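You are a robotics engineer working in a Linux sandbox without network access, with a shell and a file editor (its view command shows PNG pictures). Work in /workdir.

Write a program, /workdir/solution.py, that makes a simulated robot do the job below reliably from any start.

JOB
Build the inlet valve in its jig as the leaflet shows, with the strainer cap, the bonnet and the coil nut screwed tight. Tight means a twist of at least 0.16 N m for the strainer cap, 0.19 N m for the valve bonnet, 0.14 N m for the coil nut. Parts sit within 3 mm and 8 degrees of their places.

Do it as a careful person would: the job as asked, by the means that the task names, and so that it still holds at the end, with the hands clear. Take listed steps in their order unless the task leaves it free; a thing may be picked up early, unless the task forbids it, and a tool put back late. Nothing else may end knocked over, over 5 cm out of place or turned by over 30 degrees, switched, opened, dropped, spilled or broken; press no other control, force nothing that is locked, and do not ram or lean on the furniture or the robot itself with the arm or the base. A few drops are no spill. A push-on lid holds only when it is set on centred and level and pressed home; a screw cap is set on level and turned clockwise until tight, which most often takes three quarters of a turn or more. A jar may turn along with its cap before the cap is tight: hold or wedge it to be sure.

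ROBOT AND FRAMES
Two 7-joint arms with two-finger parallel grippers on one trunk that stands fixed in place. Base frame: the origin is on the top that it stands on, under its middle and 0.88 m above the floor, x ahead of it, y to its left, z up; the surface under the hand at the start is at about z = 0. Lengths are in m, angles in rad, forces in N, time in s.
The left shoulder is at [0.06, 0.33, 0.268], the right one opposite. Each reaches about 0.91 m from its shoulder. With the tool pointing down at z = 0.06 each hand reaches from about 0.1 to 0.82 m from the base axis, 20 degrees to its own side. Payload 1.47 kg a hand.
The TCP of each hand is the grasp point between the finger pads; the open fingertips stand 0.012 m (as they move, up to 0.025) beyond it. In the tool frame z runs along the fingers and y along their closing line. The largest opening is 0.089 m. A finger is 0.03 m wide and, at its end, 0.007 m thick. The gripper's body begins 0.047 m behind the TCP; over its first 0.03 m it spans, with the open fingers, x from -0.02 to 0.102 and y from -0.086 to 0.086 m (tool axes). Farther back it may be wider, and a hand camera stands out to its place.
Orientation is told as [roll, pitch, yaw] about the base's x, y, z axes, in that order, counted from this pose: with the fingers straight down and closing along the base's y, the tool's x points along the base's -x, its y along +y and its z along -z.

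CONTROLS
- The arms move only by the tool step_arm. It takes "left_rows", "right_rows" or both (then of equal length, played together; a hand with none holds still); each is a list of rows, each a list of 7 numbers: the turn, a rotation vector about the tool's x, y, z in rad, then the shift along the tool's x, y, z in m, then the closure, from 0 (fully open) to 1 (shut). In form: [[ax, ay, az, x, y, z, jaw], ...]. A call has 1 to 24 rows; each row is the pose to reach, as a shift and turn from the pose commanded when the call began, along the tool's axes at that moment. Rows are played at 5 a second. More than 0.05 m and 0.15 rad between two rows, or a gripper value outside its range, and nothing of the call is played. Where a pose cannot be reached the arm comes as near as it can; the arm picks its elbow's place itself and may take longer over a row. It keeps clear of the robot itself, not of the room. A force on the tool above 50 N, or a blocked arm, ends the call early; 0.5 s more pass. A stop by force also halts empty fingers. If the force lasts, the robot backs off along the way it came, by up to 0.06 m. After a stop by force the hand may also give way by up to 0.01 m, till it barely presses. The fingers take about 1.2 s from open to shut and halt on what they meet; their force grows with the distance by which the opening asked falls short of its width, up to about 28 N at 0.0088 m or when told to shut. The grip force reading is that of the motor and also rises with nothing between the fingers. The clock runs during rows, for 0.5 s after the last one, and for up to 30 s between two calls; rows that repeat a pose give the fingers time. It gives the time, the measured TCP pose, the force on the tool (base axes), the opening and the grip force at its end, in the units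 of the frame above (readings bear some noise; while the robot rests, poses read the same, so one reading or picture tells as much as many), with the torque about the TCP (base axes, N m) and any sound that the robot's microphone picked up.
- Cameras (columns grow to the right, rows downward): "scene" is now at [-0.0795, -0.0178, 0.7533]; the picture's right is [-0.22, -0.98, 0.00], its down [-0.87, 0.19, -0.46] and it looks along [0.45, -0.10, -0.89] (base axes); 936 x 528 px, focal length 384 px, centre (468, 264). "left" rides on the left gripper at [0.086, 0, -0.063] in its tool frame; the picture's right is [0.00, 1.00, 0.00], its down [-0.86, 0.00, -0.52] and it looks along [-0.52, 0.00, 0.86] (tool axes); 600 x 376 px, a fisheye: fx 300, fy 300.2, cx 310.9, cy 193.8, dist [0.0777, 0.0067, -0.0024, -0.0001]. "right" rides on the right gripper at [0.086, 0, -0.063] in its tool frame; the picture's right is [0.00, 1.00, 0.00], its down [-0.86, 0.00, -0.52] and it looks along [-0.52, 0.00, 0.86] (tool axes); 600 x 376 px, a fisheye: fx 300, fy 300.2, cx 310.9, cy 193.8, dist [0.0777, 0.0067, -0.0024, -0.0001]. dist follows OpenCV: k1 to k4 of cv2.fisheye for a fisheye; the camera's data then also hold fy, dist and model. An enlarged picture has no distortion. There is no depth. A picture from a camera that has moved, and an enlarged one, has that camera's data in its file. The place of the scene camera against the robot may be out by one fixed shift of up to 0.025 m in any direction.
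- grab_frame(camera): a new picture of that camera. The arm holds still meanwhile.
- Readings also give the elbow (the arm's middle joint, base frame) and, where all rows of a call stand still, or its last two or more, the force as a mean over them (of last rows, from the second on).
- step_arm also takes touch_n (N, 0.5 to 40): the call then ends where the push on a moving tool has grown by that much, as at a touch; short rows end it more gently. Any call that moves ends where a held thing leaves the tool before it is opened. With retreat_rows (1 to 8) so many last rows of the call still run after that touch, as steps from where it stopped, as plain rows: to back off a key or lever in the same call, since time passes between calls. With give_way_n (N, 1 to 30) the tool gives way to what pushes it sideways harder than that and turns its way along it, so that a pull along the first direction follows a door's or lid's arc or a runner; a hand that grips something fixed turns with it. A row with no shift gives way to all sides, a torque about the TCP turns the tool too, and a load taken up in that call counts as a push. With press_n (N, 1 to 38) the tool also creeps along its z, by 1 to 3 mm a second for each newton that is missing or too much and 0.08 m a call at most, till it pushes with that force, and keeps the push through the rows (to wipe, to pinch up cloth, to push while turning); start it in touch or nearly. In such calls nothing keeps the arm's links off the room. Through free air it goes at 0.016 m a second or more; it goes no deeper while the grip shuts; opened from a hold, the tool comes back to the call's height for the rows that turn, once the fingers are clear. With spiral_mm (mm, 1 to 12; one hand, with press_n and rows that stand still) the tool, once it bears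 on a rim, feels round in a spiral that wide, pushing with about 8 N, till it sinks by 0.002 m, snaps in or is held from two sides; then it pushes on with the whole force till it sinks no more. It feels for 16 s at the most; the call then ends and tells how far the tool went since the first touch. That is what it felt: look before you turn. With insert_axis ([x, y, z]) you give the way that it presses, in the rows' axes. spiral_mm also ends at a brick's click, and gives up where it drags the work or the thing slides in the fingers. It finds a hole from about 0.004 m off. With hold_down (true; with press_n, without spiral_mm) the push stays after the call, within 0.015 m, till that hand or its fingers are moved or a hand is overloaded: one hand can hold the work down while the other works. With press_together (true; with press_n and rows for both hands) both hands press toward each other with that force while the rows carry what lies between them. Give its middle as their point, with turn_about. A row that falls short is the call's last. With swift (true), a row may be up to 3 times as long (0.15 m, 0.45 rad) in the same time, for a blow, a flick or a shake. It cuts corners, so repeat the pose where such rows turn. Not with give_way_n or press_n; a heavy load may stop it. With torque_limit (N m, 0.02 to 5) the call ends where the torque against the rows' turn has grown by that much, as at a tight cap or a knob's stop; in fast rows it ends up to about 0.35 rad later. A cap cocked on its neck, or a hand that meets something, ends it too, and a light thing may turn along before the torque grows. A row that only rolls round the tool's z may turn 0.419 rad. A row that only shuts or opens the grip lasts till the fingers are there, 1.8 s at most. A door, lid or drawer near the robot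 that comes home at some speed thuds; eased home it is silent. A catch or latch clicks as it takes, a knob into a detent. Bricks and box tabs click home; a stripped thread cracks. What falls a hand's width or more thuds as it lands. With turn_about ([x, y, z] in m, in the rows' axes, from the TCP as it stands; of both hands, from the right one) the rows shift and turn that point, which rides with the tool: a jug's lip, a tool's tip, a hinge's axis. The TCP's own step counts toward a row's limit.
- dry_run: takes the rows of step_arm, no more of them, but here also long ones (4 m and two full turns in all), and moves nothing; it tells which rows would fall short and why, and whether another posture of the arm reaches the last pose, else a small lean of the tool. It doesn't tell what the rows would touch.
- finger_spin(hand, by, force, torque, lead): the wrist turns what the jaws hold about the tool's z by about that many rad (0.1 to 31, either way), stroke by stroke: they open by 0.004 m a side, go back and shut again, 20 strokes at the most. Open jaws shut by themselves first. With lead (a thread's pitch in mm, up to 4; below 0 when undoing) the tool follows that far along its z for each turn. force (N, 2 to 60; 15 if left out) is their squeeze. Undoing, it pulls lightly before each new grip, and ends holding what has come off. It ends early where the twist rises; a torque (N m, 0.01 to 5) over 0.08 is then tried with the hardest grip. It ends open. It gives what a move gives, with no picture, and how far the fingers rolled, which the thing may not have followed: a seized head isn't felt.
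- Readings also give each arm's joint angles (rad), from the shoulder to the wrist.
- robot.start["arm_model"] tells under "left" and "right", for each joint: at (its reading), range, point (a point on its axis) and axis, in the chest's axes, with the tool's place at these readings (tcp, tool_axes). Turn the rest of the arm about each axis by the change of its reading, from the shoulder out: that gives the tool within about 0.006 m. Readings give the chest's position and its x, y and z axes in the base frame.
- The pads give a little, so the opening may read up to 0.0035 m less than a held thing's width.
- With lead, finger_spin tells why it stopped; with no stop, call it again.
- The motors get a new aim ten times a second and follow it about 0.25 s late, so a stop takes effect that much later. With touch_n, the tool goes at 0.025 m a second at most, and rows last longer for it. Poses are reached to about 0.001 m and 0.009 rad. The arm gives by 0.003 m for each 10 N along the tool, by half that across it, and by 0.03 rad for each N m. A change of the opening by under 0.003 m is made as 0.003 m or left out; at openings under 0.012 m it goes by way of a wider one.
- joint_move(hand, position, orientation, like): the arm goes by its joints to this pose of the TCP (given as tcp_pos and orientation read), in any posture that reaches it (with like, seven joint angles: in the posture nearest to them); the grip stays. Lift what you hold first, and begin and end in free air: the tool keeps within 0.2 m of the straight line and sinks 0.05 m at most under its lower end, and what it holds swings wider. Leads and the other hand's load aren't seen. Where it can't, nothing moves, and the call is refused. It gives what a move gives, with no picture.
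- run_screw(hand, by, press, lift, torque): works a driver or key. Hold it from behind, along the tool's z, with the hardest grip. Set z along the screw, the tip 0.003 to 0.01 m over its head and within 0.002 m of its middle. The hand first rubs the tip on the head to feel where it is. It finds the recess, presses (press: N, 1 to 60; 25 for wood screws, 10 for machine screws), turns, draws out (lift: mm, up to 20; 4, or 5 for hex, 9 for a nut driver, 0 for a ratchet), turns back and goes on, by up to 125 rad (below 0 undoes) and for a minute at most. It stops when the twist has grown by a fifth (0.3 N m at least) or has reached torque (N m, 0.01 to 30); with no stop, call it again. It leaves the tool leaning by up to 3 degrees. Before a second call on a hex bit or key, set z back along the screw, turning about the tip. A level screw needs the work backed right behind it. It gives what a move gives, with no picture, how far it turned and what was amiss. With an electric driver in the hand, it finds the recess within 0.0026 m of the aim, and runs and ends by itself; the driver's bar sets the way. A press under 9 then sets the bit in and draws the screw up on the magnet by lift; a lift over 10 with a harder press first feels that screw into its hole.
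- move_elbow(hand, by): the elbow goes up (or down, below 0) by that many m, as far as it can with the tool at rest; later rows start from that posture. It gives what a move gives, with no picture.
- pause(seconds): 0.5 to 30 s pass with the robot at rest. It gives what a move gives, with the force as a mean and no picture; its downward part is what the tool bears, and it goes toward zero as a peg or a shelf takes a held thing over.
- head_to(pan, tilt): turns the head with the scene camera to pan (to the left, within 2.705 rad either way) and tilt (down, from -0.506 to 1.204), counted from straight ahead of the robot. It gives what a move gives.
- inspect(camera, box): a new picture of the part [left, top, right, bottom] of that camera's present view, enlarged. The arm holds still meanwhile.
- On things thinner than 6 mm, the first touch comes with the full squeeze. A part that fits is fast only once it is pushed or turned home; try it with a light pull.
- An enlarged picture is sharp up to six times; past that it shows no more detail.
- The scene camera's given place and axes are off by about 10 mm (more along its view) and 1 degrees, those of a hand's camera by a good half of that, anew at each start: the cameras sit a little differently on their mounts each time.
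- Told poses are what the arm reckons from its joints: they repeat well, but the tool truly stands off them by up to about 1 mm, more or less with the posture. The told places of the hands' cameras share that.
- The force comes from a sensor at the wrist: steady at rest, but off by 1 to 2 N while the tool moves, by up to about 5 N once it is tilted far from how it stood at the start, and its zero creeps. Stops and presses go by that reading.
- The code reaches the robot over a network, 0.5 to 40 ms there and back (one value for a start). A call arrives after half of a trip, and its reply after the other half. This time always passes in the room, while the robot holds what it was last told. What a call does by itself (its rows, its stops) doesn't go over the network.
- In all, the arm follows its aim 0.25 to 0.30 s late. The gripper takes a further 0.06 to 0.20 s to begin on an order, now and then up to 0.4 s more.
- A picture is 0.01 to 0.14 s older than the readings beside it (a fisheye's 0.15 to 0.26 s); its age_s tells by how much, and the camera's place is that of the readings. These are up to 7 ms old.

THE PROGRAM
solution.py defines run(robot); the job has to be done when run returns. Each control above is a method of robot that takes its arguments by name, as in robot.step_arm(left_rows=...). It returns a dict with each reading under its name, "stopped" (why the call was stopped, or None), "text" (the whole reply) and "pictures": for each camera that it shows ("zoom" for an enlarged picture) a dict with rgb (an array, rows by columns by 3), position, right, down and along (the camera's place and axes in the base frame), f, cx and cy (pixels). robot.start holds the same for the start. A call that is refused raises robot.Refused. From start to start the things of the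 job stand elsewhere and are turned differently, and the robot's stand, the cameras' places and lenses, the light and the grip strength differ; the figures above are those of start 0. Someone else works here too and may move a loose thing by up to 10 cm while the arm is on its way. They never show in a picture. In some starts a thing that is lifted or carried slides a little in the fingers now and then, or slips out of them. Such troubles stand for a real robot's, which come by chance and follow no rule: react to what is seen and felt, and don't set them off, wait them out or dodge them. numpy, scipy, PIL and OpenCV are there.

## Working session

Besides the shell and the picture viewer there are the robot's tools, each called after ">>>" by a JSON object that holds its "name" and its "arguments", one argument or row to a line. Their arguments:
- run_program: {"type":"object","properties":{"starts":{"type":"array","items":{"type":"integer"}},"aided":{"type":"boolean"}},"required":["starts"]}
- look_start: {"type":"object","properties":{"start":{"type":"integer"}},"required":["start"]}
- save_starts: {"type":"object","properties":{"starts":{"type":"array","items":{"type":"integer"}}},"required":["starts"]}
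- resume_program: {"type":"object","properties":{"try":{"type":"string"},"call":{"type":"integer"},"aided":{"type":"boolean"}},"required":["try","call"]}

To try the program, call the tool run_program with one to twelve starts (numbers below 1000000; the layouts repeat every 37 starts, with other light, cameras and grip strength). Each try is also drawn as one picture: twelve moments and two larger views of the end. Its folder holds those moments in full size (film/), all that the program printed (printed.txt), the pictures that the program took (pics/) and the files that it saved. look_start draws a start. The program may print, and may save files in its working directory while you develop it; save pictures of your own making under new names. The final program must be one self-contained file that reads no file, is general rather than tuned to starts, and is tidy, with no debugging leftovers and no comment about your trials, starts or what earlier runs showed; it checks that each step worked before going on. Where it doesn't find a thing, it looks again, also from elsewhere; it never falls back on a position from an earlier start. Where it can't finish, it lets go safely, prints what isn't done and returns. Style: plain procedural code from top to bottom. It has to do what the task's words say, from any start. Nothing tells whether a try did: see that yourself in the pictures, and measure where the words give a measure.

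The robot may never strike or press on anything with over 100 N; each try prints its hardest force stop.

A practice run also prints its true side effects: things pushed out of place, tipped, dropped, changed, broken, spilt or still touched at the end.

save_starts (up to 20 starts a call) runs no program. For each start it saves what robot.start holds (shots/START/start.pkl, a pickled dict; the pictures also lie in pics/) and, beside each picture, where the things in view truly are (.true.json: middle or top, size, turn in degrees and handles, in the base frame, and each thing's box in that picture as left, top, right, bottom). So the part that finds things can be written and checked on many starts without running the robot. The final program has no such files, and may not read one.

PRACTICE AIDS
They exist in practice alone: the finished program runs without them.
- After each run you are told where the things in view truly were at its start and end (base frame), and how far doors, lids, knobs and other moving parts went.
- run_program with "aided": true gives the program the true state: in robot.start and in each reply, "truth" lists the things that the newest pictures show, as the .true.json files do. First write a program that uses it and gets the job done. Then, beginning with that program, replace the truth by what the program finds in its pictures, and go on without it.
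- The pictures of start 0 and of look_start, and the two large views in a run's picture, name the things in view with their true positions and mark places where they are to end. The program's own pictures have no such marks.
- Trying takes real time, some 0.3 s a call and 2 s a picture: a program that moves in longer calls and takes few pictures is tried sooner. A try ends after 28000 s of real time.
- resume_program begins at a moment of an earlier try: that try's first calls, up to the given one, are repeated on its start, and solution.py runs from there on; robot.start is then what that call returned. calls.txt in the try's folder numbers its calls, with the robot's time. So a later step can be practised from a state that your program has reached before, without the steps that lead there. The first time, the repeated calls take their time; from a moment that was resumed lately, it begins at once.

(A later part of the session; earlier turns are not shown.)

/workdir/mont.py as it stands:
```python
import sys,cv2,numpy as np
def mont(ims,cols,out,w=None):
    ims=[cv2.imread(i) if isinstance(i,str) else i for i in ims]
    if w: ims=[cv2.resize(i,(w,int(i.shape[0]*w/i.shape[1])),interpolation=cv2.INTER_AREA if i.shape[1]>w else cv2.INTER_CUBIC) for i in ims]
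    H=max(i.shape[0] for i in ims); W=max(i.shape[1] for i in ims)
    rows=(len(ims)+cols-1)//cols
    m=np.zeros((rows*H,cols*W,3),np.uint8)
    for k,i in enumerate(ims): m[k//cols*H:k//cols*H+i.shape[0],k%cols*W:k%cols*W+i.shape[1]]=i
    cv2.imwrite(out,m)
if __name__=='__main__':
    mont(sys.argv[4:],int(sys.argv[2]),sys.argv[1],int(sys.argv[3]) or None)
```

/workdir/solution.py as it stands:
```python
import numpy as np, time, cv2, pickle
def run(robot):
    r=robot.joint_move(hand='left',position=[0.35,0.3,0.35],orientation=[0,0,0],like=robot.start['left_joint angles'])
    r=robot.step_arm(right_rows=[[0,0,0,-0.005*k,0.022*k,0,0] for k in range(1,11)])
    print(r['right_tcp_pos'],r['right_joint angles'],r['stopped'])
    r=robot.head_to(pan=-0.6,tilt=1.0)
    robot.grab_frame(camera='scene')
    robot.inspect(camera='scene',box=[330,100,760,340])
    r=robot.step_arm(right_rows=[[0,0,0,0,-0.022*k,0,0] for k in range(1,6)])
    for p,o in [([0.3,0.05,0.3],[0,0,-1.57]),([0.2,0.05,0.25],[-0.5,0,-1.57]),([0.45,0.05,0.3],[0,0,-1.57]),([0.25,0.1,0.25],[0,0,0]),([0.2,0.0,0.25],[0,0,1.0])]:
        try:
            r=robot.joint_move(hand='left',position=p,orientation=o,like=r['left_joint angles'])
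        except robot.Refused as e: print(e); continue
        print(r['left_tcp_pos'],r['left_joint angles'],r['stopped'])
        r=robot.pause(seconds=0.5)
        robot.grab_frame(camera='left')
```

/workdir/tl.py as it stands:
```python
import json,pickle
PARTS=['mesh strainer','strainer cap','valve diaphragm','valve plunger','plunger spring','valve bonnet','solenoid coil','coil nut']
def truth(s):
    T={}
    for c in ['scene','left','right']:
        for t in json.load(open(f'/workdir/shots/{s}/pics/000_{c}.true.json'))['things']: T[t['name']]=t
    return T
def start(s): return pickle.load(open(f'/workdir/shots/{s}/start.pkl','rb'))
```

View /workdir/pics/a.png

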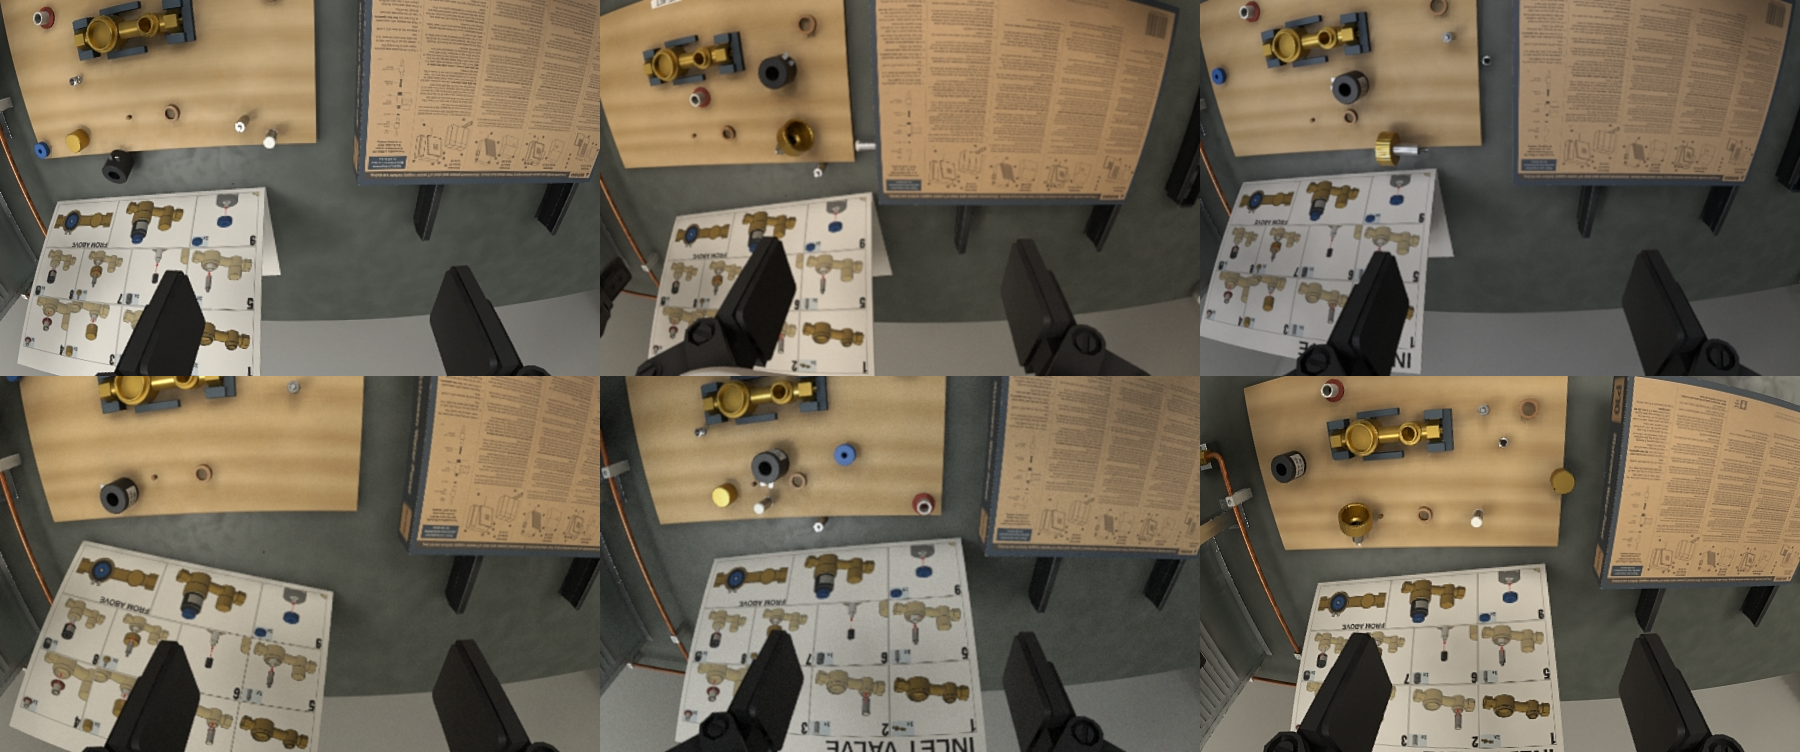

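```bash
mkdir -p /workdir/src /workdir/exp; cd /workdir; cat > exp/base0.py <<'E'
import numpy as np, time, cv2, pickle
from types import SimpleNamespace
from scipy.spatial.transform import Rotation as Rot
R0=np.diag([-1.,1,-1])
S=SimpleNamespace()
def rotv(v): return cv2.Rodrigues(np.asarray(v,float))[0]
def logr(R): return Rot.from_matrix(R).as_rotvec()
def pose(h,r=None):
    r=r or S.last
    return np.array(r[h+'_tcp_pos']), Rot.from_euler('xyz',r[h+'_orientation']).as_matrix()@R0
def joints(h): return np.array(S.last[h+'_joint angles'])
def fk(h,q):
    m=S.model[h]; R=np.eye(3); t=np.array(S.chest,float); pts=[];ax=[]
    for w,p,a,qi in zip(m['axis'],m['point'],m['at'],q):
        w=np.array(w);p=np.array(p)
        pts.append(R@p+t); ax.append(R@w)
        Ri=rotv(w*(qi-a)); t=t+R@(p-Ri@p); R=R@Ri
    return R@m['tcp']+t, R@np.array(m['tool_axes']).T, np.array(pts), np.array(ax)
def ik(h,p,R,q):
    q=np.array(q,float); lo,hi=np.array(S.model[h]['range']).T
    for i in range(80):
        pp,RR,pts,ax=fk(h,q)
        e=np.r_[p-pp,0.3*logr(R@RR.T),-0.02*q[2]]
        J=np.vstack([np.cross(ax,pp-pts).T,0.3*ax.T,0.02*np.eye(7)[2]])
        d=np.linalg.solve(J.T@J+1e-5*np.eye(7),J.T@e); d*=min(1,0.4/abs(d).max())
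        q=np.clip(q+d,lo+.03,hi-.03)
        if abs(d).max()<1e-4: break
    return q if np.linalg.norm(e[:6])<1e-3 else None
def seed(h,p,R):
    sh=np.array(S.model[h]['point'][0]); s=np.sign(S.model[h]['axis'][0][2])
    az=np.arctan2(p[1]-sh[1],p[0]-sh[0]); yaw=np.arctan2(-R[1,0],-R[0,0])
    j7=(s*(az-yaw)+2*np.pi)%(2*np.pi)-np.pi
    return np.array([s*az,-0.3,0,2.2,0,1.0,j7])
def call(n,**k):
    r=getattr(S.robot,n)(**k)
    if 't' in r: S.last=r
    if r.get('stopped'): print('STOP',n,r['stopped'][:110])
    return r
def Rtool(yaw,pitch=0,roll=0): return rotv([0,0,yaw])@R0@rotv([0,pitch,0])@rotv([roll,0,0])
def jmove(h,p,R,q=None):
    p=np.array(p,float)
    q=ik(h,p,R,seed(h,p,R) if q is None else q)
    if q is None: print('no ik',p); return None
    return call('joint_move',hand=h,position=p.tolist(),orientation=Rot.from_matrix(R@R0).as_euler('xyz').tolist(),like=q.tolist())
def line(h,p,R=None,step=0.03,hold=1,**k):
    p0,Rc=pose(h); R=Rc if R is None else R
    d=Rc.T@(np.array(p)-p0); w=logr(Rc.T@R)
    n=int(max(1,np.ceil(np.linalg.norm(d)/step),np.ceil(np.linalg.norm(w)/0.14)))
    rows=[[*map(float,w*i/n),*map(float,d*i/n),S.jaw[h]] for i in range(1,n+1)]
    return call('step_arm',**{h+'_rows':rows+[rows[-1]]*hold},**k)
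def jaw(h,j):
    S.jaw[h]=j; return call('step_arm',**{h+'_rows':[[0,0,0,0,0,0,j]]})
def proj(c,P):
    d=np.array(P)-c['position']; x,y,z=d@c['right'],d@c['down'],d@c['along']
    if c.get('model')=='fisheye':
        r=np.hypot(x,y); th=np.arctan2(r,z); k=c['dist']
        td=th*(1+k[0]*th**2+k[1]*th**4+k[2]*th**6+k[3]*th**8)
        return np.array([c['cx']+c['f']*td*x/r,c['cy']+c['fy']*td*y/r])
    return np.array([c['cx']+c['f']*x/z,c['cy']+c['f']*y/z])
def toldcam(h):
    p,R=pose(h); c=dict(S.robot.start['pictures'][h]); p0,Rs=pose(h,S.robot.start)
    c['position']=p+R@Rs.T@(c['position']-p0)
    for k in('right','down','along'): c[k]=R@Rs.T@c[k]
    return c
def zoom(h,P,w,tag=''):
    u,v=proj(toldcam(h),P)
    r=S.robot.inspect(camera=h,box=[int(max(u-w,0)),int(max(v-w,0)),int(min(u+w,599)),int(min(v+w,375))])
    c=r['pictures']['zoom']; S.shots.append(dict(c,tag=tag,hand=h,pose=pose(h),q=joints(h),width=S.last[h+'_grip_width'],truth=r.get('truth'))); return c
def frame(h,tag=''):
    r=S.robot.grab_frame(camera=h); c=r['pictures'][h]
    S.shots.append(dict(c,tag=tag,hand=h,pose=pose(h) if h!='scene' else None,truth=r.get('truth'))); return c
def init(robot):
    S.robot=robot; S.last=robot.start; S.model=robot.start['arm_model']; S.chest=robot.start['chest position']; S.jaw=dict(left=0,right=0); S.shots=[]; S.t0=time.time()
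def show(tag,h):
    r=S.last; print(tag,r['t'],r[h+'_tcp_pos'],r[h+'_orientation'],r[h+'_joint angles'],r[h+'_contact_force'],r[h+'_grip_width'],r[h+'_gripper_force'],round(time.time()-S.t0,1))
def save(): pickle.dump(S.shots,open('shots.pkl','wb'))
E
cat > exp/e1.py <<'E'
def run(robot):
    init(robot); h='right'
    jmove('left',[0.35,0.3,0.35],Rtool(1.5)); show('L','left')
    line(h,[0.3,-0.2,0.3]); show('line',h)
    jmove(h,[0.33,-0.05,0.15],Rtool(-1.57)); show('jm',h)
    for i in range(2): call('pause',seconds=0.5); show('pause',h)
    for d in [0.0002,0.0002,0.0002,0.0002,0.0002,-0.0002,-0.0002,-0.0002,0.01,-0.01]:
        call('step_arm',right_rows=[[0,0,0,d,0,0,0]]); show(f'x{d}',h)
        if abs(d)>0.001: call('pause',seconds=0.5); show('pause',h)
    for a in [0.002,0.002,-0.004]:
        call('step_arm',right_rows=[[0,a,0,0,0,0,0]]); show(f'ry{a}',h)
    call('step_arm',right_rows=[[0,0,0.15*k,0,0,0,0] for k in range(1,11)]); show('rz1.5',h)
    call('pause',seconds=0.5); show('pause',h)
    call('step_arm',right_rows=[[0,0,-0.15*k,0,0,0,0] for k in range(1,11)]); show('rz-1.5',h)
    for i in range(3): line(h,[0.40,-0.03,0.055],Rtool(-1.57)); show('down',h)
    for j in [0,0.25,0.5,0.65,0.8,1.0]:
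        jaw(h,j); show(f'jaw{j}',h)
        call('step_arm',right_rows=[[0,0,0,0,0,0.0015*k,j] for k in range(1,24)],touch_n=3); show('touch',h)
        call('pause',seconds=0.5); show('pause',h)
        line(h,[0.40,-0.03,0.05],Rtool(-1.57))
    print('.'*1500)
E
cat exp/base0.py exp/e1.py > solution.py; python3 - <<'E'
exec(open('/workdir/exp/base0.py').read())
from tl import *
for s in [33,4,0]:
  st=start(s); S.last=st; S.model=st['arm_model']; S.chest=st['chest position']
  for h in ['left','right']:
    p,R=pose(h); pp,RR,pts,ax=fk(h,joints(h)); print(s,h,p,(pp-p).round(4),logr(R.T@RR).round(4),joints(h), seed(h,p,R).round(2), ik(h,p,R,seed(h,p,R)))
print(fk('right',np.zeros(7))); print(fk('left',np.zeros(7)))
print(ik('left',np.array([0.35,0.3,0.35]),Rtool(1.5),seed('left',np.array([0.35,0.3,0.35]),Rtool(1.5))))
E
```

```text
33 left [0.3191 0.0261 0.366 ] [0.0002 0.0003 0.0002] [-0.001  -0.0004  0.0002] [ 0.709 -0.262  0.131  1.915  0.033  1.487 -2.309] [ 0.86 -0.3   0.    2.2   0.    1.   -2.28] [ 8.64441114e-01 -2.59545026e-01 -3.76547208e-09  1.91585561e+00
 -1.06067372e-06  1.48528977e+00 -2.27714469e+00]
33 right [ 0.2815 -0.2723  0.3416] [0.     0.0001 0.    ] [-0.0011 -0.0003 -0.0001] [ 1.049 -0.995 -0.421  2.372 -0.353  1.712 -2.384] [ 0.25 -0.3   0.    2.2   0.    1.   -2.89] [ 2.54756737e-01 -8.55833344e-01 -7.46883531e-09  2.39427519e+00
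  1.44041552e-06  1.60317942e+00 -2.88684089e+00]
4 left [0.386  0.0598 0.3339] [0.0005 0.0004 0.0001] [ 0.0007 -0.0018 -0.0019] [ 0.569 -0.19   0.11   1.939  0.019  1.391 -2.47 ] [ 0.69 -0.3   0.    2.2   0.    1.   -2.45] [ 6.92931558e-01 -1.87734325e-01 -1.11793197e-09  1.93795003e+00
 -1.49249476e-03  1.39273130e+00 -2.45234666e+00]
4 right [ 0.2838 -0.2701  0.3505] [ 0.0002 -0.0002  0.0001] [ 0.0012 -0.0003  0.0015] [ 1.007 -0.956 -0.396  2.34  -0.325  1.712 -2.417] [ 0.26 -0.3   0.    2.2   0.    1.   -2.88] [ 2.61551151e-01 -8.37632947e-01  4.99451293e-09  2.35948616e+00
  1.17343245e-05  1.61961356e+00 -2.88010617e+00]
0 left [0.3906 0.0323 0.325 ] [-0.0005  0.0003 -0.0011] [-0.002   0.0007  0.0001] [ 0.513 -0.12   0.206  1.894  0.024  1.367 -2.429] [ 0.73 -0.3   0.    2.2   0.    1.   -2.41] [ 7.32596453e-01 -1.17068056e-01  2.07096100e-09  1.89112994e+00
  1.56114203e-05  1.36753210e+00 -2.40892331e+00]
0 right [ 0.1873 -0.5948  0.2636] [-0.0003 -0.0001 -0.    ] [ 0.0005 -0.0001  0.0003] [-1.129 -0.639  0.005  2.501  0.003  1.279  2.016] [-1.12 -0.3   0.    2.2   0.    1.    2.02] [-1.12189356e+00 -6.38407945e-01  4.75864563e-08  2.50050445e+00
 -1.46658214e-07  1.27942059e+00  2.01961806e+00]
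(array([-0.04123282, -0.33000845,  1.15028929]), array([[-9.99999999e-01,  8.17605071e-05,  7.51155591e-05],
       [-8.17689071e-05, -1.00000004e+00, -1.11835814e-04],
       [ 7.51364116e-05, -1.11841956e-04,  1.00000004e+00]]), array([[ 0.0598    , -0.33      ,  0.2679    ],
       [ 0.0598    , -0.33      ,  0.2679    ],
       [ 0.0598607 , -0.32997152,  0.56089863],
       [ 0.11227573, -0.33001881,  0.56094179],
       [ 0.03471744, -0.33002942,  0.90346299],
       [ 0.03471744, -0.33002942,  0.90346299],
       [-0.04124407, -0.33004676,  1.00048927]]), array([[ 0.00000000e+00,  0.00000000e+00,  1.00000000e+00],
       [-6.86494421e-05,  9.99996023e-01,  0.00000000e+00],
       [ 2.65031286e-05, -5.51283998e-05,  9.99967143e-01],
       [-1.93861634e-05,  9.99994810e-01,  1.86392399e-05],
       [ 7.06678855e-05, -7.91988895e-05,  1.00003264e+00],
       [-2.29088703e-05,  1.00000851e+00,  8.26884828e-05],
       [ 7.51155591e-05, -1.11835814e-04,  1.00000004e+00]]))
(array([-0.04119394,  0.33006279,  1.15021241]), array([[-1.00000031e+00,  4.48625139e-05, -8.94669822e-05],
       [-4.51916834e-05, -1.00000007e+00,  1.02371531e-04],
       [-8.94623491e-05,  1.02375512e-04,  1.00000039e+00]]), array([[ 0.0598    ,  0.33      ,  0.2679    ],
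       [ 0.0598    ,  0.33      ,  0.2679    ],
       [ 0.05986918,  0.3300186 ,  0.56092659],
       [ 0.11231539,  0.3299484 ,  0.56094211],
       [ 0.03484186,  0.32999434,  0.90345324],
       [ 0.03484186,  0.32999434,  0.90345324],
       [-0.04116069,  0.33000738,  1.00041236]]), array([[ 0.00000000e+00,  0.00000000e+00, -1.00000000e+00],
       [ 3.45801431e-05,  1.00005125e+00,  0.00000000e+00],
       [-8.76104811e-05, -5.21942956e-05, -9.99975049e-01],
       [ 4.34252906e-05,  1.00006428e+00, -4.61226057e-05],
       [ 3.53159672e-05, -7.56778160e-05, -9.99968366e-01],
       [ 1.00283737e-05,  9.99979946e-01, -8.23285486e-05],
       [ 8.94669822e-05, -1.02371531e-04, -1.00000039e+00]]))
[ 1.02808621e-01 -6.29548063e-01 -5.65972171e-08  2.24783880e+00
  2.30431559e-05  1.52330970e+00 -1.53869520e+00]
```

>>> {"name": "run_program", "arguments": {
  "starts": [33]
}}

```text
start 33: the program ran to its end; ended at 67 s after 50 calls; force stops 0; side effects: none; picture: runs/008_start33/film.png
truly, at the start (base frame, m): mesh strainer middle [0.322, -0.046, 0.03], turned -166.0 degrees; valve diaphragm middle [0.327, -0.3, 0.022], turned -1.0 degrees; valve plunger middle [0.328, -0.175, 0.033], turned -47.0 degrees; plunger spring middle [0.172, 0.119, 0.02], turned -126.0 degrees; solenoid coil middle [0.378, -0.237, 0.03], turned 85.0 degrees; strainer cap middle [0.186, -0.191, 0.024], turned 39.0 degrees; valve bonnet middle [0.398, -0.17, 0.029], turned -148.0 degrees; coil nut middle [0.331, 0.012, 0.019], turned 31.0 degrees; power switch middle [0.314, -0.445, 0.246], turned to 0.0 degrees (shut 0.0, open 70.0); humidity dial middle [0.315, -0.485, 0.348], turned to 0.0 degrees (shut 0.0, open 270.0); blower switch middle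 [0.314, -0.525, 0.246], turned to 0.0 degrees (shut 0.0, open 70.0); inlet valve body middle [0.265, -0.119, 0.03], turned -90.0 degrees; water valve lever middle [0.206, -0.475, 0.065], turned to 0.0 degrees (shut 0.0, open 90.0); valve kit board middle [0.3, -0.12, 0.015], turned -90.0 degrees; water panel carton middle [0.323, 0.338, 0.082], turned -90.0 degrees; valve leaflet middle [0.615, -0.147, 0.133], turned -92.0 degrees
truly, at the end (base frame, m): mesh strainer middle [0.322, -0.046, 0.03], turned -166.0 degrees; valve diaphragm middle [0.327, -0.3, 0.022], turned -1.0 degrees; valve plunger middle [0.328, -0.175, 0.033], turned -47.0 degrees; plunger spring middle [0.172, 0.119, 0.02], turned -126.0 degrees; solenoid coil middle [0.378, -0.237, 0.03], turned 85.0 degrees; strainer cap middle [0.186, -0.191, 0.024], turned 39.0 degrees; valve bonnet middle [0.397, -0.168, 0.029], turned -167.0 degrees; coil nut middle [0.331, 0.012, 0.019], turned 31.0 degrees; valve kit board middle [0.3, -0.12, 0.015], turned -90.0 degrees; inlet valve body middle [0.265, -0.119, 0.03], turned -90.0 degrees; valve leaflet middle [0.615, -0.147, 0.133], turned -92.0 degrees; water panel carton middle [0.323, 0.338, 0.082], turned -90.0 degrees; new pad frame middle [0.392, 0.421, 0.029], turned -92.0 degrees
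truly, parts that move: power switch turns from 0 (shut) to 70 (open) degrees: 0 at the start, 0 to 0 on the way, 0 at the end; humidity dial turns from 0 (shut) to 270 (open) degrees: 0 at the start, 0 to 0 on the way, 0 at the end; blower switch turns from 0 (shut) to 70 (open) degrees: 0 at the start, 0 to 0 on the way, 0 at the end; water valve lever turns from 0 (shut) to 90 (open) degrees: 0 at the start, 0 to 0 on the way, 0 at the end
 [-0.1, 0.1, 0.1] 0.018 0.1 38.7
STOP step_arm stopped in row 11 (right hand): the force on the tool changed by as much as was asked; the commanded pose now 
touch 59.0 [0.4008, -0.0297, 0.0374] [-0.002, 0.003, -1.564] [0.695, 0.283, 0.026, 2.306, -0.007, 0.553, -0.852] [0.0, 0.2, 0.5] 0.018 0.1 40.8
pause 60.0 [0.4006, -0.0298, 0.0374] [-0.002, 0.003, -1.564] [0.695, 0.281, 0.026, 2.307, -0.007, 0.552, -0.852] [0.0, 0.1, 0.3] 0.018 0.1 42.9
jaw1.0 62.1 [0.3997, -0.0299, 0.0502] [0.0, -0.002, -1.572] [0.698, 0.25, 0.024, 2.304, -0.012, 0.59, -0.836] [-0.1, 0.1, 0.1] 0.0 19.8 44.7
STOP step_arm stopped in row 11 (right hand): the force on the tool changed by as much as was asked; the commanded pose now 
touch 64.8 [0.3998, -0.0301, 0.0366] [-0.002, -0.002, -1.572] [0.696, 0.283, 0.026, 2.307, -0.016, 0.553, -0.834] [-0.2, -0.1, 0.8] 0.0 19.2 47.1
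pause 65.8 [0.3999, -0.03, 0.0366] [0.0, -0.002, -1.572] [0.696, 0.284, 0.026, 2.307, -0.016, 0.553, -0.834] [-0.2, -0.1, 0.4] 0.0 19.0 49.3
............................................................................................................................................................................................................................................................................................................................................................................................................................................................................................................................................................................................................................................................................................................................................................................................................................................................................................................................................................................................................................................................................................................................................................................................................................................................................................................................................................................................................................................................................................................................................................
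```

```bash
cd /workdir; d=$(ls -d runs/* | tail -1); cut -c1-200 $d/printed.txt | grep -v '^\.\.'
```

```text
L 1.8 [0.3495, 0.3002, 0.3497] [-0.004, 0.002, 1.497] [0.127, -0.635, -0.017, 2.253, -0.009, 1.52, -1.531] [0.2, -0.1, 0.4] 0.0888 0.0 0.8
line 3.1 [0.2998, -0.2001, 0.2992] [-0.002, 0.0, 0.0] [1.122, -0.813, -0.429, 2.433, -0.309, 1.48, -2.293] [-0.2, 0.1, -0.3] 0.0888 0.1 1.5
jm 5.6 [0.3303, -0.0498, 0.1496] [-0.003, -0.002, -1.572] [0.824, -0.157, -0.021, 2.45, -0.002, 0.85, -0.766] [-0.1, 0.1, -0.1] 0.0888 0.1 2.6
pause 6.6 [0.3302, -0.0499, 0.1499] [-0.003, 0.0, -1.57] [0.824, -0.159, -0.021, 2.452, -0.002, 0.85, -0.768] [0.0, 0.1, -0.1] 0.0888 0.0 3.2
pause 7.6 [0.3302, -0.0499, 0.1499] [-0.003, 0.0, -1.57] [0.824, -0.159, -0.021, 2.452, -0.002, 0.85, -0.768] [-0.2, 0.1, -0.3] 0.0888 0.0 3.6
x0.0002 8.3 [0.3302, -0.0499, 0.1499] [-0.003, 0.0, -1.57] [0.824, -0.159, -0.021, 2.452, -0.002, 0.85, -0.768] [0.0, 0.2, -0.2] 0.0888 0.0 4.0
x0.0002 9.1 [0.3302, -0.0499, 0.1499] [-0.003, 0.0, -1.57] [0.824, -0.159, -0.021, 2.452, -0.002, 0.85, -0.768] [-0.1, 0.2, -0.1] 0.0888 0.1 4.3
x0.0002 9.8 [0.3302, -0.0499, 0.1499] [-0.003, 0.0, -1.57] [0.824, -0.159, -0.021, 2.452, -0.002, 0.85, -0.768] [0.0, 0.1, -0.1] 0.0888 0.2 4.6
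x0.0002 10.6 [0.3305, -0.049, 0.1501] [-0.003, 0.0, -1.57] [0.824, -0.155, -0.021, 2.449, -0.002, 0.85, -0.766] [-0.1, 0.1, -0.1] 0.0888 0.0 5.0
x0.0002 11.3 [0.3305, -0.0491, 0.1501] [-0.003, 0.0, -1.57] [0.824, -0.155, -0.021, 2.449, -0.002, 0.85, -0.766] [-0.2, 0.2, -0.1] 0.0888 0.0 5.3
x-0.0002 12.1 [0.3305, -0.0491, 0.1501] [-0.003, 0.0, -1.57] [0.824, -0.155, -0.021, 2.449, -0.002, 0.85, -0.766] [-0.2, 0.0, 0.0] 0.0888 0.1 5.8
x-0.0002 12.8 [0.3305, -0.0491, 0.1501] [-0.003, 0.0, -1.57] [0.824, -0.155, -0.021, 2.449, -0.002, 0.85, -0.766] [-0.1, 0.1, 0.0] 0.0888 0.0 6.2
x-0.0002 13.6 [0.3304, -0.0501, 0.15] [-0.003, 0.0, -1.57] [0.824, -0.159, -0.021, 2.452, -0.002, 0.848, -0.768] [-0.3, 0.1, -0.1] 0.0888 0.1 6.5
x0.01 14.3 [0.3298, -0.0394, 0.1498] [-0.003, 0.0, -1.57] [0.831, -0.133, -0.009, 2.426, 0.002, 0.85, -0.749] [-0.1, -0.2, 0.0] 0.0888 0.0 7.0
pause 15.3 [0.3298, -0.0394, 0.1498] [-0.003, 0.0, -1.57] [0.831, -0.133, -0.009, 2.428, 0.002, 0.85, -0.75] [0.0, 0.1, 0.2] 0.0888 0.1 7.4
x-0.01 16.1 [0.3302, -0.0492, 0.1498] [-0.003, 0.0, -1.57] [0.822, -0.157, -0.019, 2.452, 0.0, 0.848, -0.768] [-0.2, 0.2, 0.0] 0.0888 0.0 7.8
pause 17.1 [0.3301, -0.0489, 0.1498] [-0.003, 0.0, -1.57] [0.822, -0.157, -0.017, 2.452, 0.0, 0.848, -0.766] [0.0, 0.1, -0.1] 0.0888 0.1 8.3
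ry0.002 17.8 [0.3301, -0.049, 0.1498] [-0.003, 0.0, -1.57] [0.822, -0.157, -0.017, 2.452, 0.0, 0.848, -0.766] [0.0, 0.2, -0.1] 0.0888 0.1 8.9
ry0.002 18.6 [0.3301, -0.049, 0.1498] [-0.003, 0.0, -1.57] [0.822, -0.157, -0.017, 2.452, 0.0, 0.848, -0.766] [-0.2, 0.1, -0.1] 0.0888 0.0 9.2
ry-0.004 19.3 [0.3301, -0.049, 0.1498] [-0.003, 0.0, -1.57] [0.822, -0.157, -0.017, 2.452, 0.0, 0.848, -0.766] [-0.1, 0.1, -0.1] 0.0888 0.0 9.6
rz1.5 21.9 [0.33, -0.0496, 0.1498] [0.002, -0.004, -3.07] [0.679, -0.159, 0.122, 2.452, 0.028, 0.852, 0.71] [-0.6, 0.2, -0.6] 0.0888 0.1 10.8
pause 22.9 [0.3301, -0.0499, 0.1495] [0.002, -0.003, -3.067] [0.679, -0.159, 0.122, 2.452, 0.028, 0.85, 0.707] [-0.3, 0.1, 0.0] 0.0888 0.1 11.2
rz-1.5 25.4 [0.3298, -0.0497, 0.1504] [0.001, -0.005, -1.569] [0.777, -0.159, 0.028, 2.452, 0.0, 0.85, -0.768] [-0.2, -0.1, 0.1] 0.0888 0.0 12.6
down 27.2 [0.4005, -0.0294, 0.0542] [0.002, 0.004, -1.571] [0.723, 0.239, 0.0, 2.306, 0.0, 0.593, -0.848] [0.0, 0.3, 0.4] 0.0888 0.1 13.5
down 28.1 [0.4002, -0.0296, 0.0554] [0.004, 0.004, -1.571] [0.723, 0.236, 0.0, 2.306, 0.0, 0.597, -0.848] [-0.1, 0.1, -0.1] 0.0888 0.1 13.9
down 29.1 [0.3991, -0.0302, 0.0553] [-0.007, -0.003, -1.571] [0.721, 0.237, 0.002, 2.299, 0.003, 0.613, -0.85] [-0.2, -0.1, 0.0] 0.0888 0.1 14.6
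jaw0 29.8 [0.3991, -0.0302, 0.0553] [-0.007, -0.003, -1.571] [0.723, 0.237, 0.002, 2.299, 0.003, 0.613, -0.85] [-0.3, 0.0, 0.1] 0.0888 0.0 14.9
STOP step_arm stopped in row 23 (right hand): the force on the tool changed by as much as was asked; the commanded pose now 
touch 34.9 [0.3998, -0.0301, 0.0242] [-0.009, -0.003, -1.571] [0.716, 0.318, 0.005, 2.302, 0.002, 0.531, -0.85] [0.1, 0.3, 0.3] 0.0888 0.0 17.9
pause 35.9 [0.3997, -0.0301, 0.0243] [-0.007, -0.003, -1.571] [0.717, 0.318, 0.005, 2.304, 0.0, 0.529, -0.85] [-0.1, 0.2, 0.2] 0.0888 0.0 19.9
jaw0.25 38.2 [0.3993, -0.0307, 0.05] [0.001, 0.002, -1.57] [0.714, 0.244, 0.009, 2.313, -0.003, 0.581, -0.846] [-0.2, 0.0, -0.1] 0.0668 0.0 21.2
STOP step_arm stopped in row 14 (right hand): the force on the tool changed by as much as was asked; the commanded pose now 
touch 41.5 [0.4, -0.0305, 0.0317] [0.001, 0.002, -1.57] [0.71, 0.293, 0.01, 2.313, -0.005, 0.534, -0.845] [-0.2, 0.1, 0.5] 0.0668 0.9 23.6
pause 42.5 [0.4, -0.0305, 0.0317] [0.001, 0.002, -1.57] [0.712, 0.293, 0.01, 2.313, -0.005, 0.532, -0.845] [-0.2, 0.2, 0.2] 0.0668 0.3 25.8
jaw0.5 44.6 [0.3992, -0.03, 0.0503] [0.0, -0.005, -1.571] [0.714, 0.25, 0.012, 2.304, -0.014, 0.593, -0.834] [-0.1, 0.2, 0.0] 0.044 0.1 27.2
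STOP step_arm stopped in row 11 (right hand): the force on the tool changed by as much as was asked; the commanded pose now 
touch 47.4 [0.3995, -0.0301, 0.0359] [0.0, -0.005, -1.571] [0.712, 0.284, 0.014, 2.306, -0.016, 0.553, -0.834] [0.1, 0.1, 0.6] 0.044 0.0 29.3
pause 48.4 [0.3995, -0.0301, 0.0359] [0.0, -0.005, -1.571] [0.712, 0.284, 0.014, 2.306, -0.016, 0.553, -0.834] [0.0, 0.3, 0.4] 0.044 0.0 31.5
jaw0.65 50.5 [0.3995, -0.0297, 0.0504] [0.002, 0.003, -1.571] [0.705, 0.248, 0.019, 2.309, -0.007, 0.581, -0.843] [0.1, 0.2, 0.0] 0.0308 0.0 32.9
STOP step_arm stopped in row 11 (right hand): the force on the tool changed by as much as was asked; the commanded pose now 
touch 53.2 [0.3995, -0.0301, 0.0371] [0.002, 0.002, -1.571] [0.703, 0.279, 0.021, 2.313, -0.009, 0.548, -0.841] [-0.3, 0.1, 0.6] 0.0308 0.1 35.1
pause 54.2 [0.3995, -0.0301, 0.0371] [0.002, 0.003, -1.571] [0.703, 0.279, 0.019, 2.313, -0.009, 0.546, -0.841] [-0.3, 0.0, 0.3] 0.0308 0.1 37.3
jaw0.8 56.3 [0.4002, -0.0297, 0.0498] [-0.002, 0.003, -1.564] [0.696, 0.25, 0.024, 2.306, -0.003, 0.585, -0.853] [-0.1, 0.1, 0.1] 0.018 0.1 38.7
STOP step_arm stopped in row 11 (right hand): the force on the tool changed by as much as was asked; the commanded pose now 
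touch 59.0 [0.4008, -0.0297, 0.0374] [-0.002, 0.003, -1.564] [0.695, 0.283, 0.026, 2.306, -0.007, 0.553, -0.852] [0.0, 0.2, 0.5] 0.018 0.1 40.8
pause 60.0 [0.4006, -0.0298, 0.0374] [-0.002, 0.003, -1.564] [0.695, 0.281, 0.026, 2.307, -0.007, 0.552, -0.852] [0.0, 0.1, 0.3] 0.018 0.1 42.9
jaw1.0 62.1 [0.3997, -0.0299, 0.0502] [0.0, -0.002, -1.572] [0.698, 0.25, 0.024, 2.304, -0.012, 0.59, -0.836] [-0.1, 0.1, 0.1] 0.0 19.8 44.7
STOP step_arm stopped in row 11 (right hand): the force on the tool changed by as much as was asked; the commanded pose now 
touch 64.8 [0.3998, -0.0301, 0.0366] [-0.002, -0.002, -1.572] [0.696, 0.283, 0.026, 2.307, -0.016, 0.553, -0.834] [-0.2, -0.1, 0.8] 0.0 19.2 47.1
pause 65.8 [0.3999, -0.03, 0.0366] [0.0, -0.002, -1.572] [0.696, 0.284, 0.026, 2.307, -0.016, 0.553, -0.834] [-0.2, -0.1, 0.4] 0.0 19.0 49.3
```

```bash
cd /workdir
cat > exp/e2.py <<'E'
def lookpose(P,yaw,pitch,dist,off=0.0):
    R=Rtool(yaw,pitch); a=0.5468+off
    d=R@np.array([-np.sin(a),0,np.cos(a)])
    return np.array(P)-d*dist-R@np.array([0.086,0,-0.063]),R
def run(robot):
    init(robot); h='right'
    jmove('left',[0.35,0.3,0.35],Rtool(1.5)); show('L','left')
    line(h,[0.3,-0.2,0.3])
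    jmove(h,[0.3,-0.12,0.25],Rtool(-1.57))
    # left camera looks along -y
    p,R=lookpose([0.3,-0.12,0.40],np.pi/2,0,0.1)
    R=rotv([-1.024,0,0])@Rtool(-np.pi/2)
    p=np.array([0.3,0.28,0.40])-R@np.array([0.086,0,-0.063])
    R=rotv([-2.1176,0,0])@Rtool(np.pi/2) if 0 else R
    print(p,R,R@np.array([-.52,0,.86]))
    jmove('left',p,R); show('L','left'); call('pause',seconds=0.5)
    for yaw,j in [(-1.57,0),(-1.57,0.75),(-3.14,0.75),(1.57,0)]:
        jmove(h,[0.3,-0.12,0.25],Rtool(yaw)); jaw(h,j); show('g',h)
        zoom('left',[0.3,-0.12,0.42],150,'grip'); zoom('left',[0.3,-0.12,0.30],90,'grip')
    jaw(h,0)
    frame('left')
    jmove('left',[0.35,0.3,0.35],Rtool(1.5))
    V=[0.265,-0.12,0.04]
    for yaw,pitch,dist in [(1.57,0,0.22),(2.4,0,0.22),(3.14,0,0.22),(-2.3,0,0.22),(-1.57,0,0.22),(-0.7,0,0.22),(-1.57,0.5,0.22),(-1.57,-0.35,0.22),(3.14,0.5,0.22),(3.14,-0.35,0.22),(3.14,0,0.32),(3.14,0,0.17)]:
        p,R=lookpose(V,yaw,pitch,dist)
        jmove(h,p,R); call('pause',seconds=0.5); show('v',h)
        zoom(h,V,int(300*0.085/dist),'valve')
        zoom(h,[0.265,-0.145,0.04],50,'big'); 
    save(); print('.'*1500)
E
cat exp/base0.py exp/e2.py > solution.py; python3 - <<'E'
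exec(open('/workdir/solution.py').read())
from tl import *
st=start(33); S.last=st; S.model=st['arm_model']; S.chest=st['chest position']
R=rotv([-1.024,0,0])@Rtool(-np.pi/2)
p=np.array([0.3,0.28,0.40])-R@np.array([0.086,0,-0.063]); print(p,R.round(2),R@np.array([-.52,0,.86]),ik('left',p,R,seed('left',p,R)))
V=[0.265,-0.12,0.04]
for yaw,pitch,dist in [(1.57,0,0.22),(2.4,0,0.22),(3.14,0,0.22),(-2.3,0,0.22),(-1.57,0,0.22),(-0.7,0,0.22),(-1.57,0.5,0.22),(-1.57,-0.35,0.22),(3.14,0.5,0.22),(3.14,-0.35,0.22),(3.14,0,0.32),(3.14,0,0.17)]:
    p,R=lookpose(V,yaw,pitch,dist); q=ik('right',p,R,seed('right',p,R)); print(p.round(3),(p+R@[0.086,0,-0.063]).round(3),None if q is None else (q.round(2),fk('right',q)[2][5].round(3)))
E
```

```text
[0.3        0.18146975 0.44070368] [[-0.    1.    0.  ]
 [ 0.52  0.   -0.85]
 [-0.85 -0.   -0.52]] [ 3.18408168e-17 -1.00498315e+00 -2.97864862e-03] [-3.19859259e-01 -7.85252218e-01 -1.60320970e-06  2.38058581e+00
  9.95050215e-01  1.82939415e+00  1.37895489e+00]
[ 0.265 -0.148  0.165] [ 0.265 -0.234  0.228] (array([ 0.72, -0.63, -0.  ,  2.79,  0.  ,  0.99,  2.3 ]), array([ 0.208, -0.199,  0.412]))
[ 0.286 -0.139  0.165] [ 0.349 -0.197  0.228] (array([ 0.7 , -0.54, -0.  ,  2.72,  0.  ,  0.95,  1.44]), array([ 0.228, -0.188,  0.412]))
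[ 0.293 -0.12   0.165] [ 0.379 -0.12   0.228] (array([ 0.73, -0.46, -0.  ,  2.67,  0.  ,  0.93,  0.73]), array([ 0.237, -0.171,  0.412]))
[ 0.284 -0.099  0.165] [ 0.341 -0.035  0.228] (array([ 0.8 , -0.43, -0.  ,  2.65,  0.  ,  0.92, -0.04]), array([ 0.231, -0.153,  0.412]))
[ 0.265 -0.092  0.165] [ 0.265 -0.006  0.228] (array([ 0.86, -0.46, -0.  ,  2.67,  0.  ,  0.93, -0.71]), array([ 0.215, -0.149,  0.412]))
[ 0.243 -0.102  0.165] [ 0.178 -0.046  0.228] (array([ 0.89, -0.55, -0.  ,  2.73,  0.  ,  0.96, -1.55]), array([ 0.196, -0.161,  0.412]))
[ 0.265 -0.155  0.163] [ 0.265 -0.11   0.26 ] (array([ 0.4 , -0.87, -0.  ,  3.01,  0.6 ,  0.89, -1.53]), array([ 0.189, -0.276,  0.378]))
[ 0.265 -0.05   0.148] [0.265 0.052 0.177] (array([ 1.05, -0.06, -0.  ,  2.33, -0.19,  1.18, -0.43]), array([ 0.233, -0.031,  0.403]))
[ 0.23  -0.12   0.163] [ 0.275 -0.12   0.26 ] (array([ 1.2 , -0.85,  0.  ,  3.  , -0.61,  0.9 ,  1.57]), array([ 0.111, -0.196,  0.38 ]))
[ 0.335 -0.12   0.148] [ 0.437 -0.12   0.177] (array([ 0.54, -0.07,  0.  ,  2.34,  0.19,  1.18,  0.44]), array([ 0.355, -0.153,  0.403]))
[ 0.345 -0.12   0.25 ] [ 0.431 -0.12   0.313] (array([ 0.63, -0.41, -0.  ,  2.37,  0.  ,  1.17,  0.64]), array([ 0.284, -0.165,  0.497]))
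[ 0.267 -0.12   0.122] [ 0.353 -0.12   0.185] (array([ 0.79, -0.44,  0.  ,  2.8 ,  0.  ,  0.79,  0.79]), array([ 0.214, -0.174,  0.369]))
```

>>> {"name": "run_program", "arguments": {
  "starts": [33],
  "aided": true
}}

```text
start 33: the program ran to its end; ended at 59 s after 72 calls; force stops 0; side effects: none; picture: runs/009_start33/film.png
truly, at the start (base frame, m): mesh strainer middle [0.322, -0.046, 0.03], turned -166.0 degrees; valve diaphragm middle [0.327, -0.3, 0.022], turned -1.0 degrees; valve plunger middle [0.328, -0.175, 0.033], turned -47.0 degrees; plunger spring middle [0.172, 0.119, 0.02], turned -126.0 degrees; solenoid coil middle [0.378, -0.237, 0.03], turned 85.0 degrees; strainer cap middle [0.186, -0.191, 0.024], turned 39.0 degrees; valve bonnet middle [0.398, -0.17, 0.029], turned -148.0 degrees; coil nut middle [0.331, 0.012, 0.019], turned 31.0 degrees; power switch middle [0.314, -0.445, 0.246], turned to 0.0 degrees (shut 0.0, open 70.0); humidity dial middle [0.315, -0.485, 0.348], turned to 0.0 degrees (shut 0.0, open 270.0); blower switch middle [0.314, -0.525, 0.246], turned to 0.0 degrees (shut 0.0, open 70.0); inlet valve body middle [0.265, -0.119, 0.03], turned -90.0 degrees; water valve lever middle [0.206, -0.475, 0.065], turned to 0.0 degrees (shut 0.0, open 90.0); valve kit board middle [0.3, -0.12, 0.015], turned -90.0 degrees; water panel carton middle [0.323, 0.338, 0.082], turned -90.0 degrees; valve leaflet middle [0.615, -0.147, 0.133], turned -92.0 degrees
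truly, at the end (base frame, m): mesh strainer middle [0.322, -0.046, 0.03], turned -166.0 degrees; valve diaphragm middle [0.327, -0.3, 0.022], turned -1.0 degrees; valve plunger middle [0.328, -0.175, 0.033], turned -47.0 degrees; plunger spring middle [0.172, 0.119, 0.02], turned -126.0 degrees; solenoid coil middle [0.378, -0.237, 0.03], turned 85.0 degrees; strainer cap middle [0.186, -0.191, 0.024], turned 39.0 degrees; valve bonnet middle [0.398, -0.17, 0.029], turned -148.0 degrees; coil nut middle [0.331, 0.012, 0.019], turned 31.0 degrees; inlet valve body middle [0.265, -0.119, 0.03], turned -90.0 degrees; valve kit board middle [0.3, -0.12, 0.015], turned -90.0 degrees; water panel carton middle [0.323, 0.338, 0.082], turned -90.0 degrees; valve leaflet middle [0.615, -0.147, 0.133], turned -92.0 degrees; new pad frame middle [0.392, 0.421, 0.029], turned -92.0 degrees; water valve lever middle [0.206, -0.475, 0.065], turned to 0.0 degrees (shut 0.0, open 90.0); humidity dial middle [0.315, -0.485, 0.348], turned to 0.0 degrees (shut 0.0, open 270.0)
truly, parts that move: power switch turns from 0 (shut) to 70 (open) degrees: 0 at the start, 0 to 0 on the way, 0 at the end; humidity dial turns from 0 (shut) to 270 (open) degrees: 0 at the start, 0 to 0 on the way, 0 at the end; blower switch turns from 0 (shut) to 70 (open) degrees: 0 at the start, 0 to 0 on the way, 0 at the end; water valve lever turns from 0 (shut) to 90 (open) degrees: 0 at the start, 0 to 0 on the way, 0 at the end
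3, 0.2] 0.0888 0.0 36.0
v 42.2 [0.2432, -0.1017, 0.1649] [0.004, -0.002, -0.701] [0.895, -0.552, 0.0, 2.735, -0.002, 0.955, -1.543] [-0.2, 0.3, 0.1] 0.0888 0.1 39.0
v 44.6 [0.2654, -0.1549, 0.1634] [-0.002, 0.499, -1.569] [0.407, -0.869, -0.01, 3.007, 0.592, 0.892, -1.527] [0.2, 0.4, -0.4] 0.0888 0.1 42.0
v 47.7 [0.2653, -0.0506, 0.1476] [-0.005, -0.353, -1.565] [1.031, -0.061, 0.012, 2.33, -0.185, 1.189, -0.436] [-0.2, 0.3, 0.3] 0.0888 0.1 45.1
v 51.7 [0.23, -0.1203, 0.1634] [0.004, 0.497, 3.14] [1.234, -0.848, -0.028, 2.99, -0.63, 0.92, 1.585] [-0.6, 0.2, 1.2] 0.0888 0.0 48.9
v 54.8 [0.3348, -0.1201, 0.1476] [0.004, -0.349, 3.14] [0.571, -0.068, -0.028, 2.337, 0.187, 1.182, 0.447] [0.6, 0.1, -0.5] 0.0888 0.1 52.0
v 57.0 [0.3454, -0.1201, 0.25] [-0.002, 0.0, -3.138] [0.609, -0.407, 0.021, 2.375, 0.01, 1.173, 0.621] [-0.1, 0.2, 0.1] 0.0888 0.0 54.7
v 59.2 [0.2674, -0.1199, 0.1225] [-0.002, 0.0, -3.138] [0.768, -0.447, 0.024, 2.796, 0.017, 0.791, 0.775] [0.0, 0.1, 0.2] 0.0888 0.1 57.3
.........................................................................................................................................................................................................................................................................................................................................................................................................................................................................................................................................................................................................................................................................................................................................................................................................................................................................................................................................................................................................................................................................................................................................................................................................................................................................................................................................................................................................................................................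...................................................................................................
```

```bash
cd /workdir; d=$(ls -d runs/* | tail -1); ls $d; cut -c1-160 $d/printed.txt | grep -v '^\.\.' | tail -n 18; python3 - <<E
import pickle
from mont import mont
S=pickle.load(open('$d/shots.pkl','rb'))
mont([s['rgb'][...,::-1] for s in S if s['tag']=='grip'],4,'pics/a.png',480)
E
```

```text
calls.txt
film
film.png
pics
printed.txt
shots.pkl
solution.py
 [-8.54194663e-01 -5.23043380e-17 -5.19953341e-01]] [ 3.18408168e-17 -1.00498315e+00 -2.97864862e-03]
L 9.5 [0.3, 0.1816, 0.4406] [-0.002, -1.023, -1.571] [-0.302, -0.784, -0.009, 2.379, 0.988, 1.822, 1.384] [2.0, -1.1, 0.7] 0.0888 0.1 5.3
g 12.0 [0.2999, -0.1204, 0.2503] [0.0, 0.003, -1.57] [0.731, -0.541, -0.012, 2.475, -0.005, 1.204, -0.848] [-0.1, 0.0, -0.1] 0.0888 0.1 6.8
g 14.6 [0.2998, -0.1204, 0.2502] [0.0, 0.003, -1.57] [0.731, -0.541, -0.012, 2.475, -0.005, 1.203, -0.848] [-0.1, 0.3, 0.0] 0.0216 0.1 9.5
g 17.8 [0.3, -0.1203, 0.2506] [-0.002, 0.0, -3.138] [0.693, -0.538, 0.021, 2.471, 0.012, 1.206, 0.703] [-0.1, 0.1, 0.0] 0.0216 0.0 12.9
g 22.1 [0.2996, -0.1205, 0.2502] [0.0, 0.0, 1.569] [0.668, -0.539, 0.042, 2.475, 0.023, 1.206, 2.269] [-0.2, 0.1, 0.0] 0.0888 0.2 16.7
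v 29.0 [0.2651, -0.148, 0.1648] [0.0, 0.0, 1.569] [0.66, -0.634, 0.065, 2.786, 0.045, 0.988, 2.26] [-0.2, 0.2, 0.0] 0.0888 0.0 23.1
v 31.7 [0.2857, -0.1397, 0.1645] [0.002, -0.002, 2.396] [0.674, -0.536, 0.028, 2.724, 0.017, 0.955, 1.431] [-0.2, 0.2, 0.0] 0.0888 0.1 26.0
v 34.3 [0.2934, -0.1198, 0.165] [0.002, 0.0, 3.14] [0.712, -0.459, 0.021, 2.669, 0.01, 0.934, 0.728] [-0.4, 0.2, 0.2] 0.0888 0.0 29.9
v 36.9 [0.2839, -0.0992, 0.1646] [0.005, -0.001, -2.299] [0.785, -0.428, 0.019, 2.646, 0.002, 0.925, -0.042] [-0.1, 0.3, 0.1] 0.0888 0.2 33.0
v 39.5 [0.2647, -0.0915, 0.1649] [0.002, 0.0, -1.569] [0.855, -0.459, 0.009, 2.67, 0.003, 0.93, -0.714] [-0.1, 0.3, 0.2] 0.0888 0.0 36.0
v 42.2 [0.2432, -0.1017, 0.1649] [0.004, -0.002, -0.701] [0.895, -0.552, 0.0, 2.735, -0.002, 0.955, -1.543] [-0.2, 0.3, 0.1] 0.0888 0.1 39.0
v 44.6 [0.2654, -0.1549, 0.1634] [-0.002, 0.499, -1.569] [0.407, -0.869, -0.01, 3.007, 0.592, 0.892, -1.527] [0.2, 0.4, -0.4] 0.0888 0.1 42.0
v 47.7 [0.2653, -0.0506, 0.1476] [-0.005, -0.353, -1.565] [1.031, -0.061, 0.012, 2.33, -0.185, 1.189, -0.436] [-0.2, 0.3, 0.3] 0.0888 0.1 45.1
v 51.7 [0.23, -0.1203, 0.1634] [0.004, 0.497, 3.14] [1.234, -0.848, -0.028, 2.99, -0.63, 0.92, 1.585] [-0.6, 0.2, 1.2] 0.0888 0.0 48.9
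v 54.8 [0.3348, -0.1201, 0.1476] [0.004, -0.349, 3.14] [0.571, -0.068, -0.028, 2.337, 0.187, 1.182, 0.447] [0.6, 0.1, -0.5] 0.0888 0.1 52.0
v 57.0 [0.3454, -0.1201, 0.25] [-0.002, 0.0, -3.138] [0.609, -0.407, 0.021, 2.375, 0.01, 1.173, 0.621] [-0.1, 0.2, 0.1] 0.0888 0.0 54.7
v 59.2 [0.2674, -0.1199, 0.1225] [-0.002, 0.0, -3.138] [0.768, -0.447, 0.024, 2.796, 0.017, 0.791, 0.775] [0.0, 0.1, 0.2] 0.0888 0.1 57.3
```

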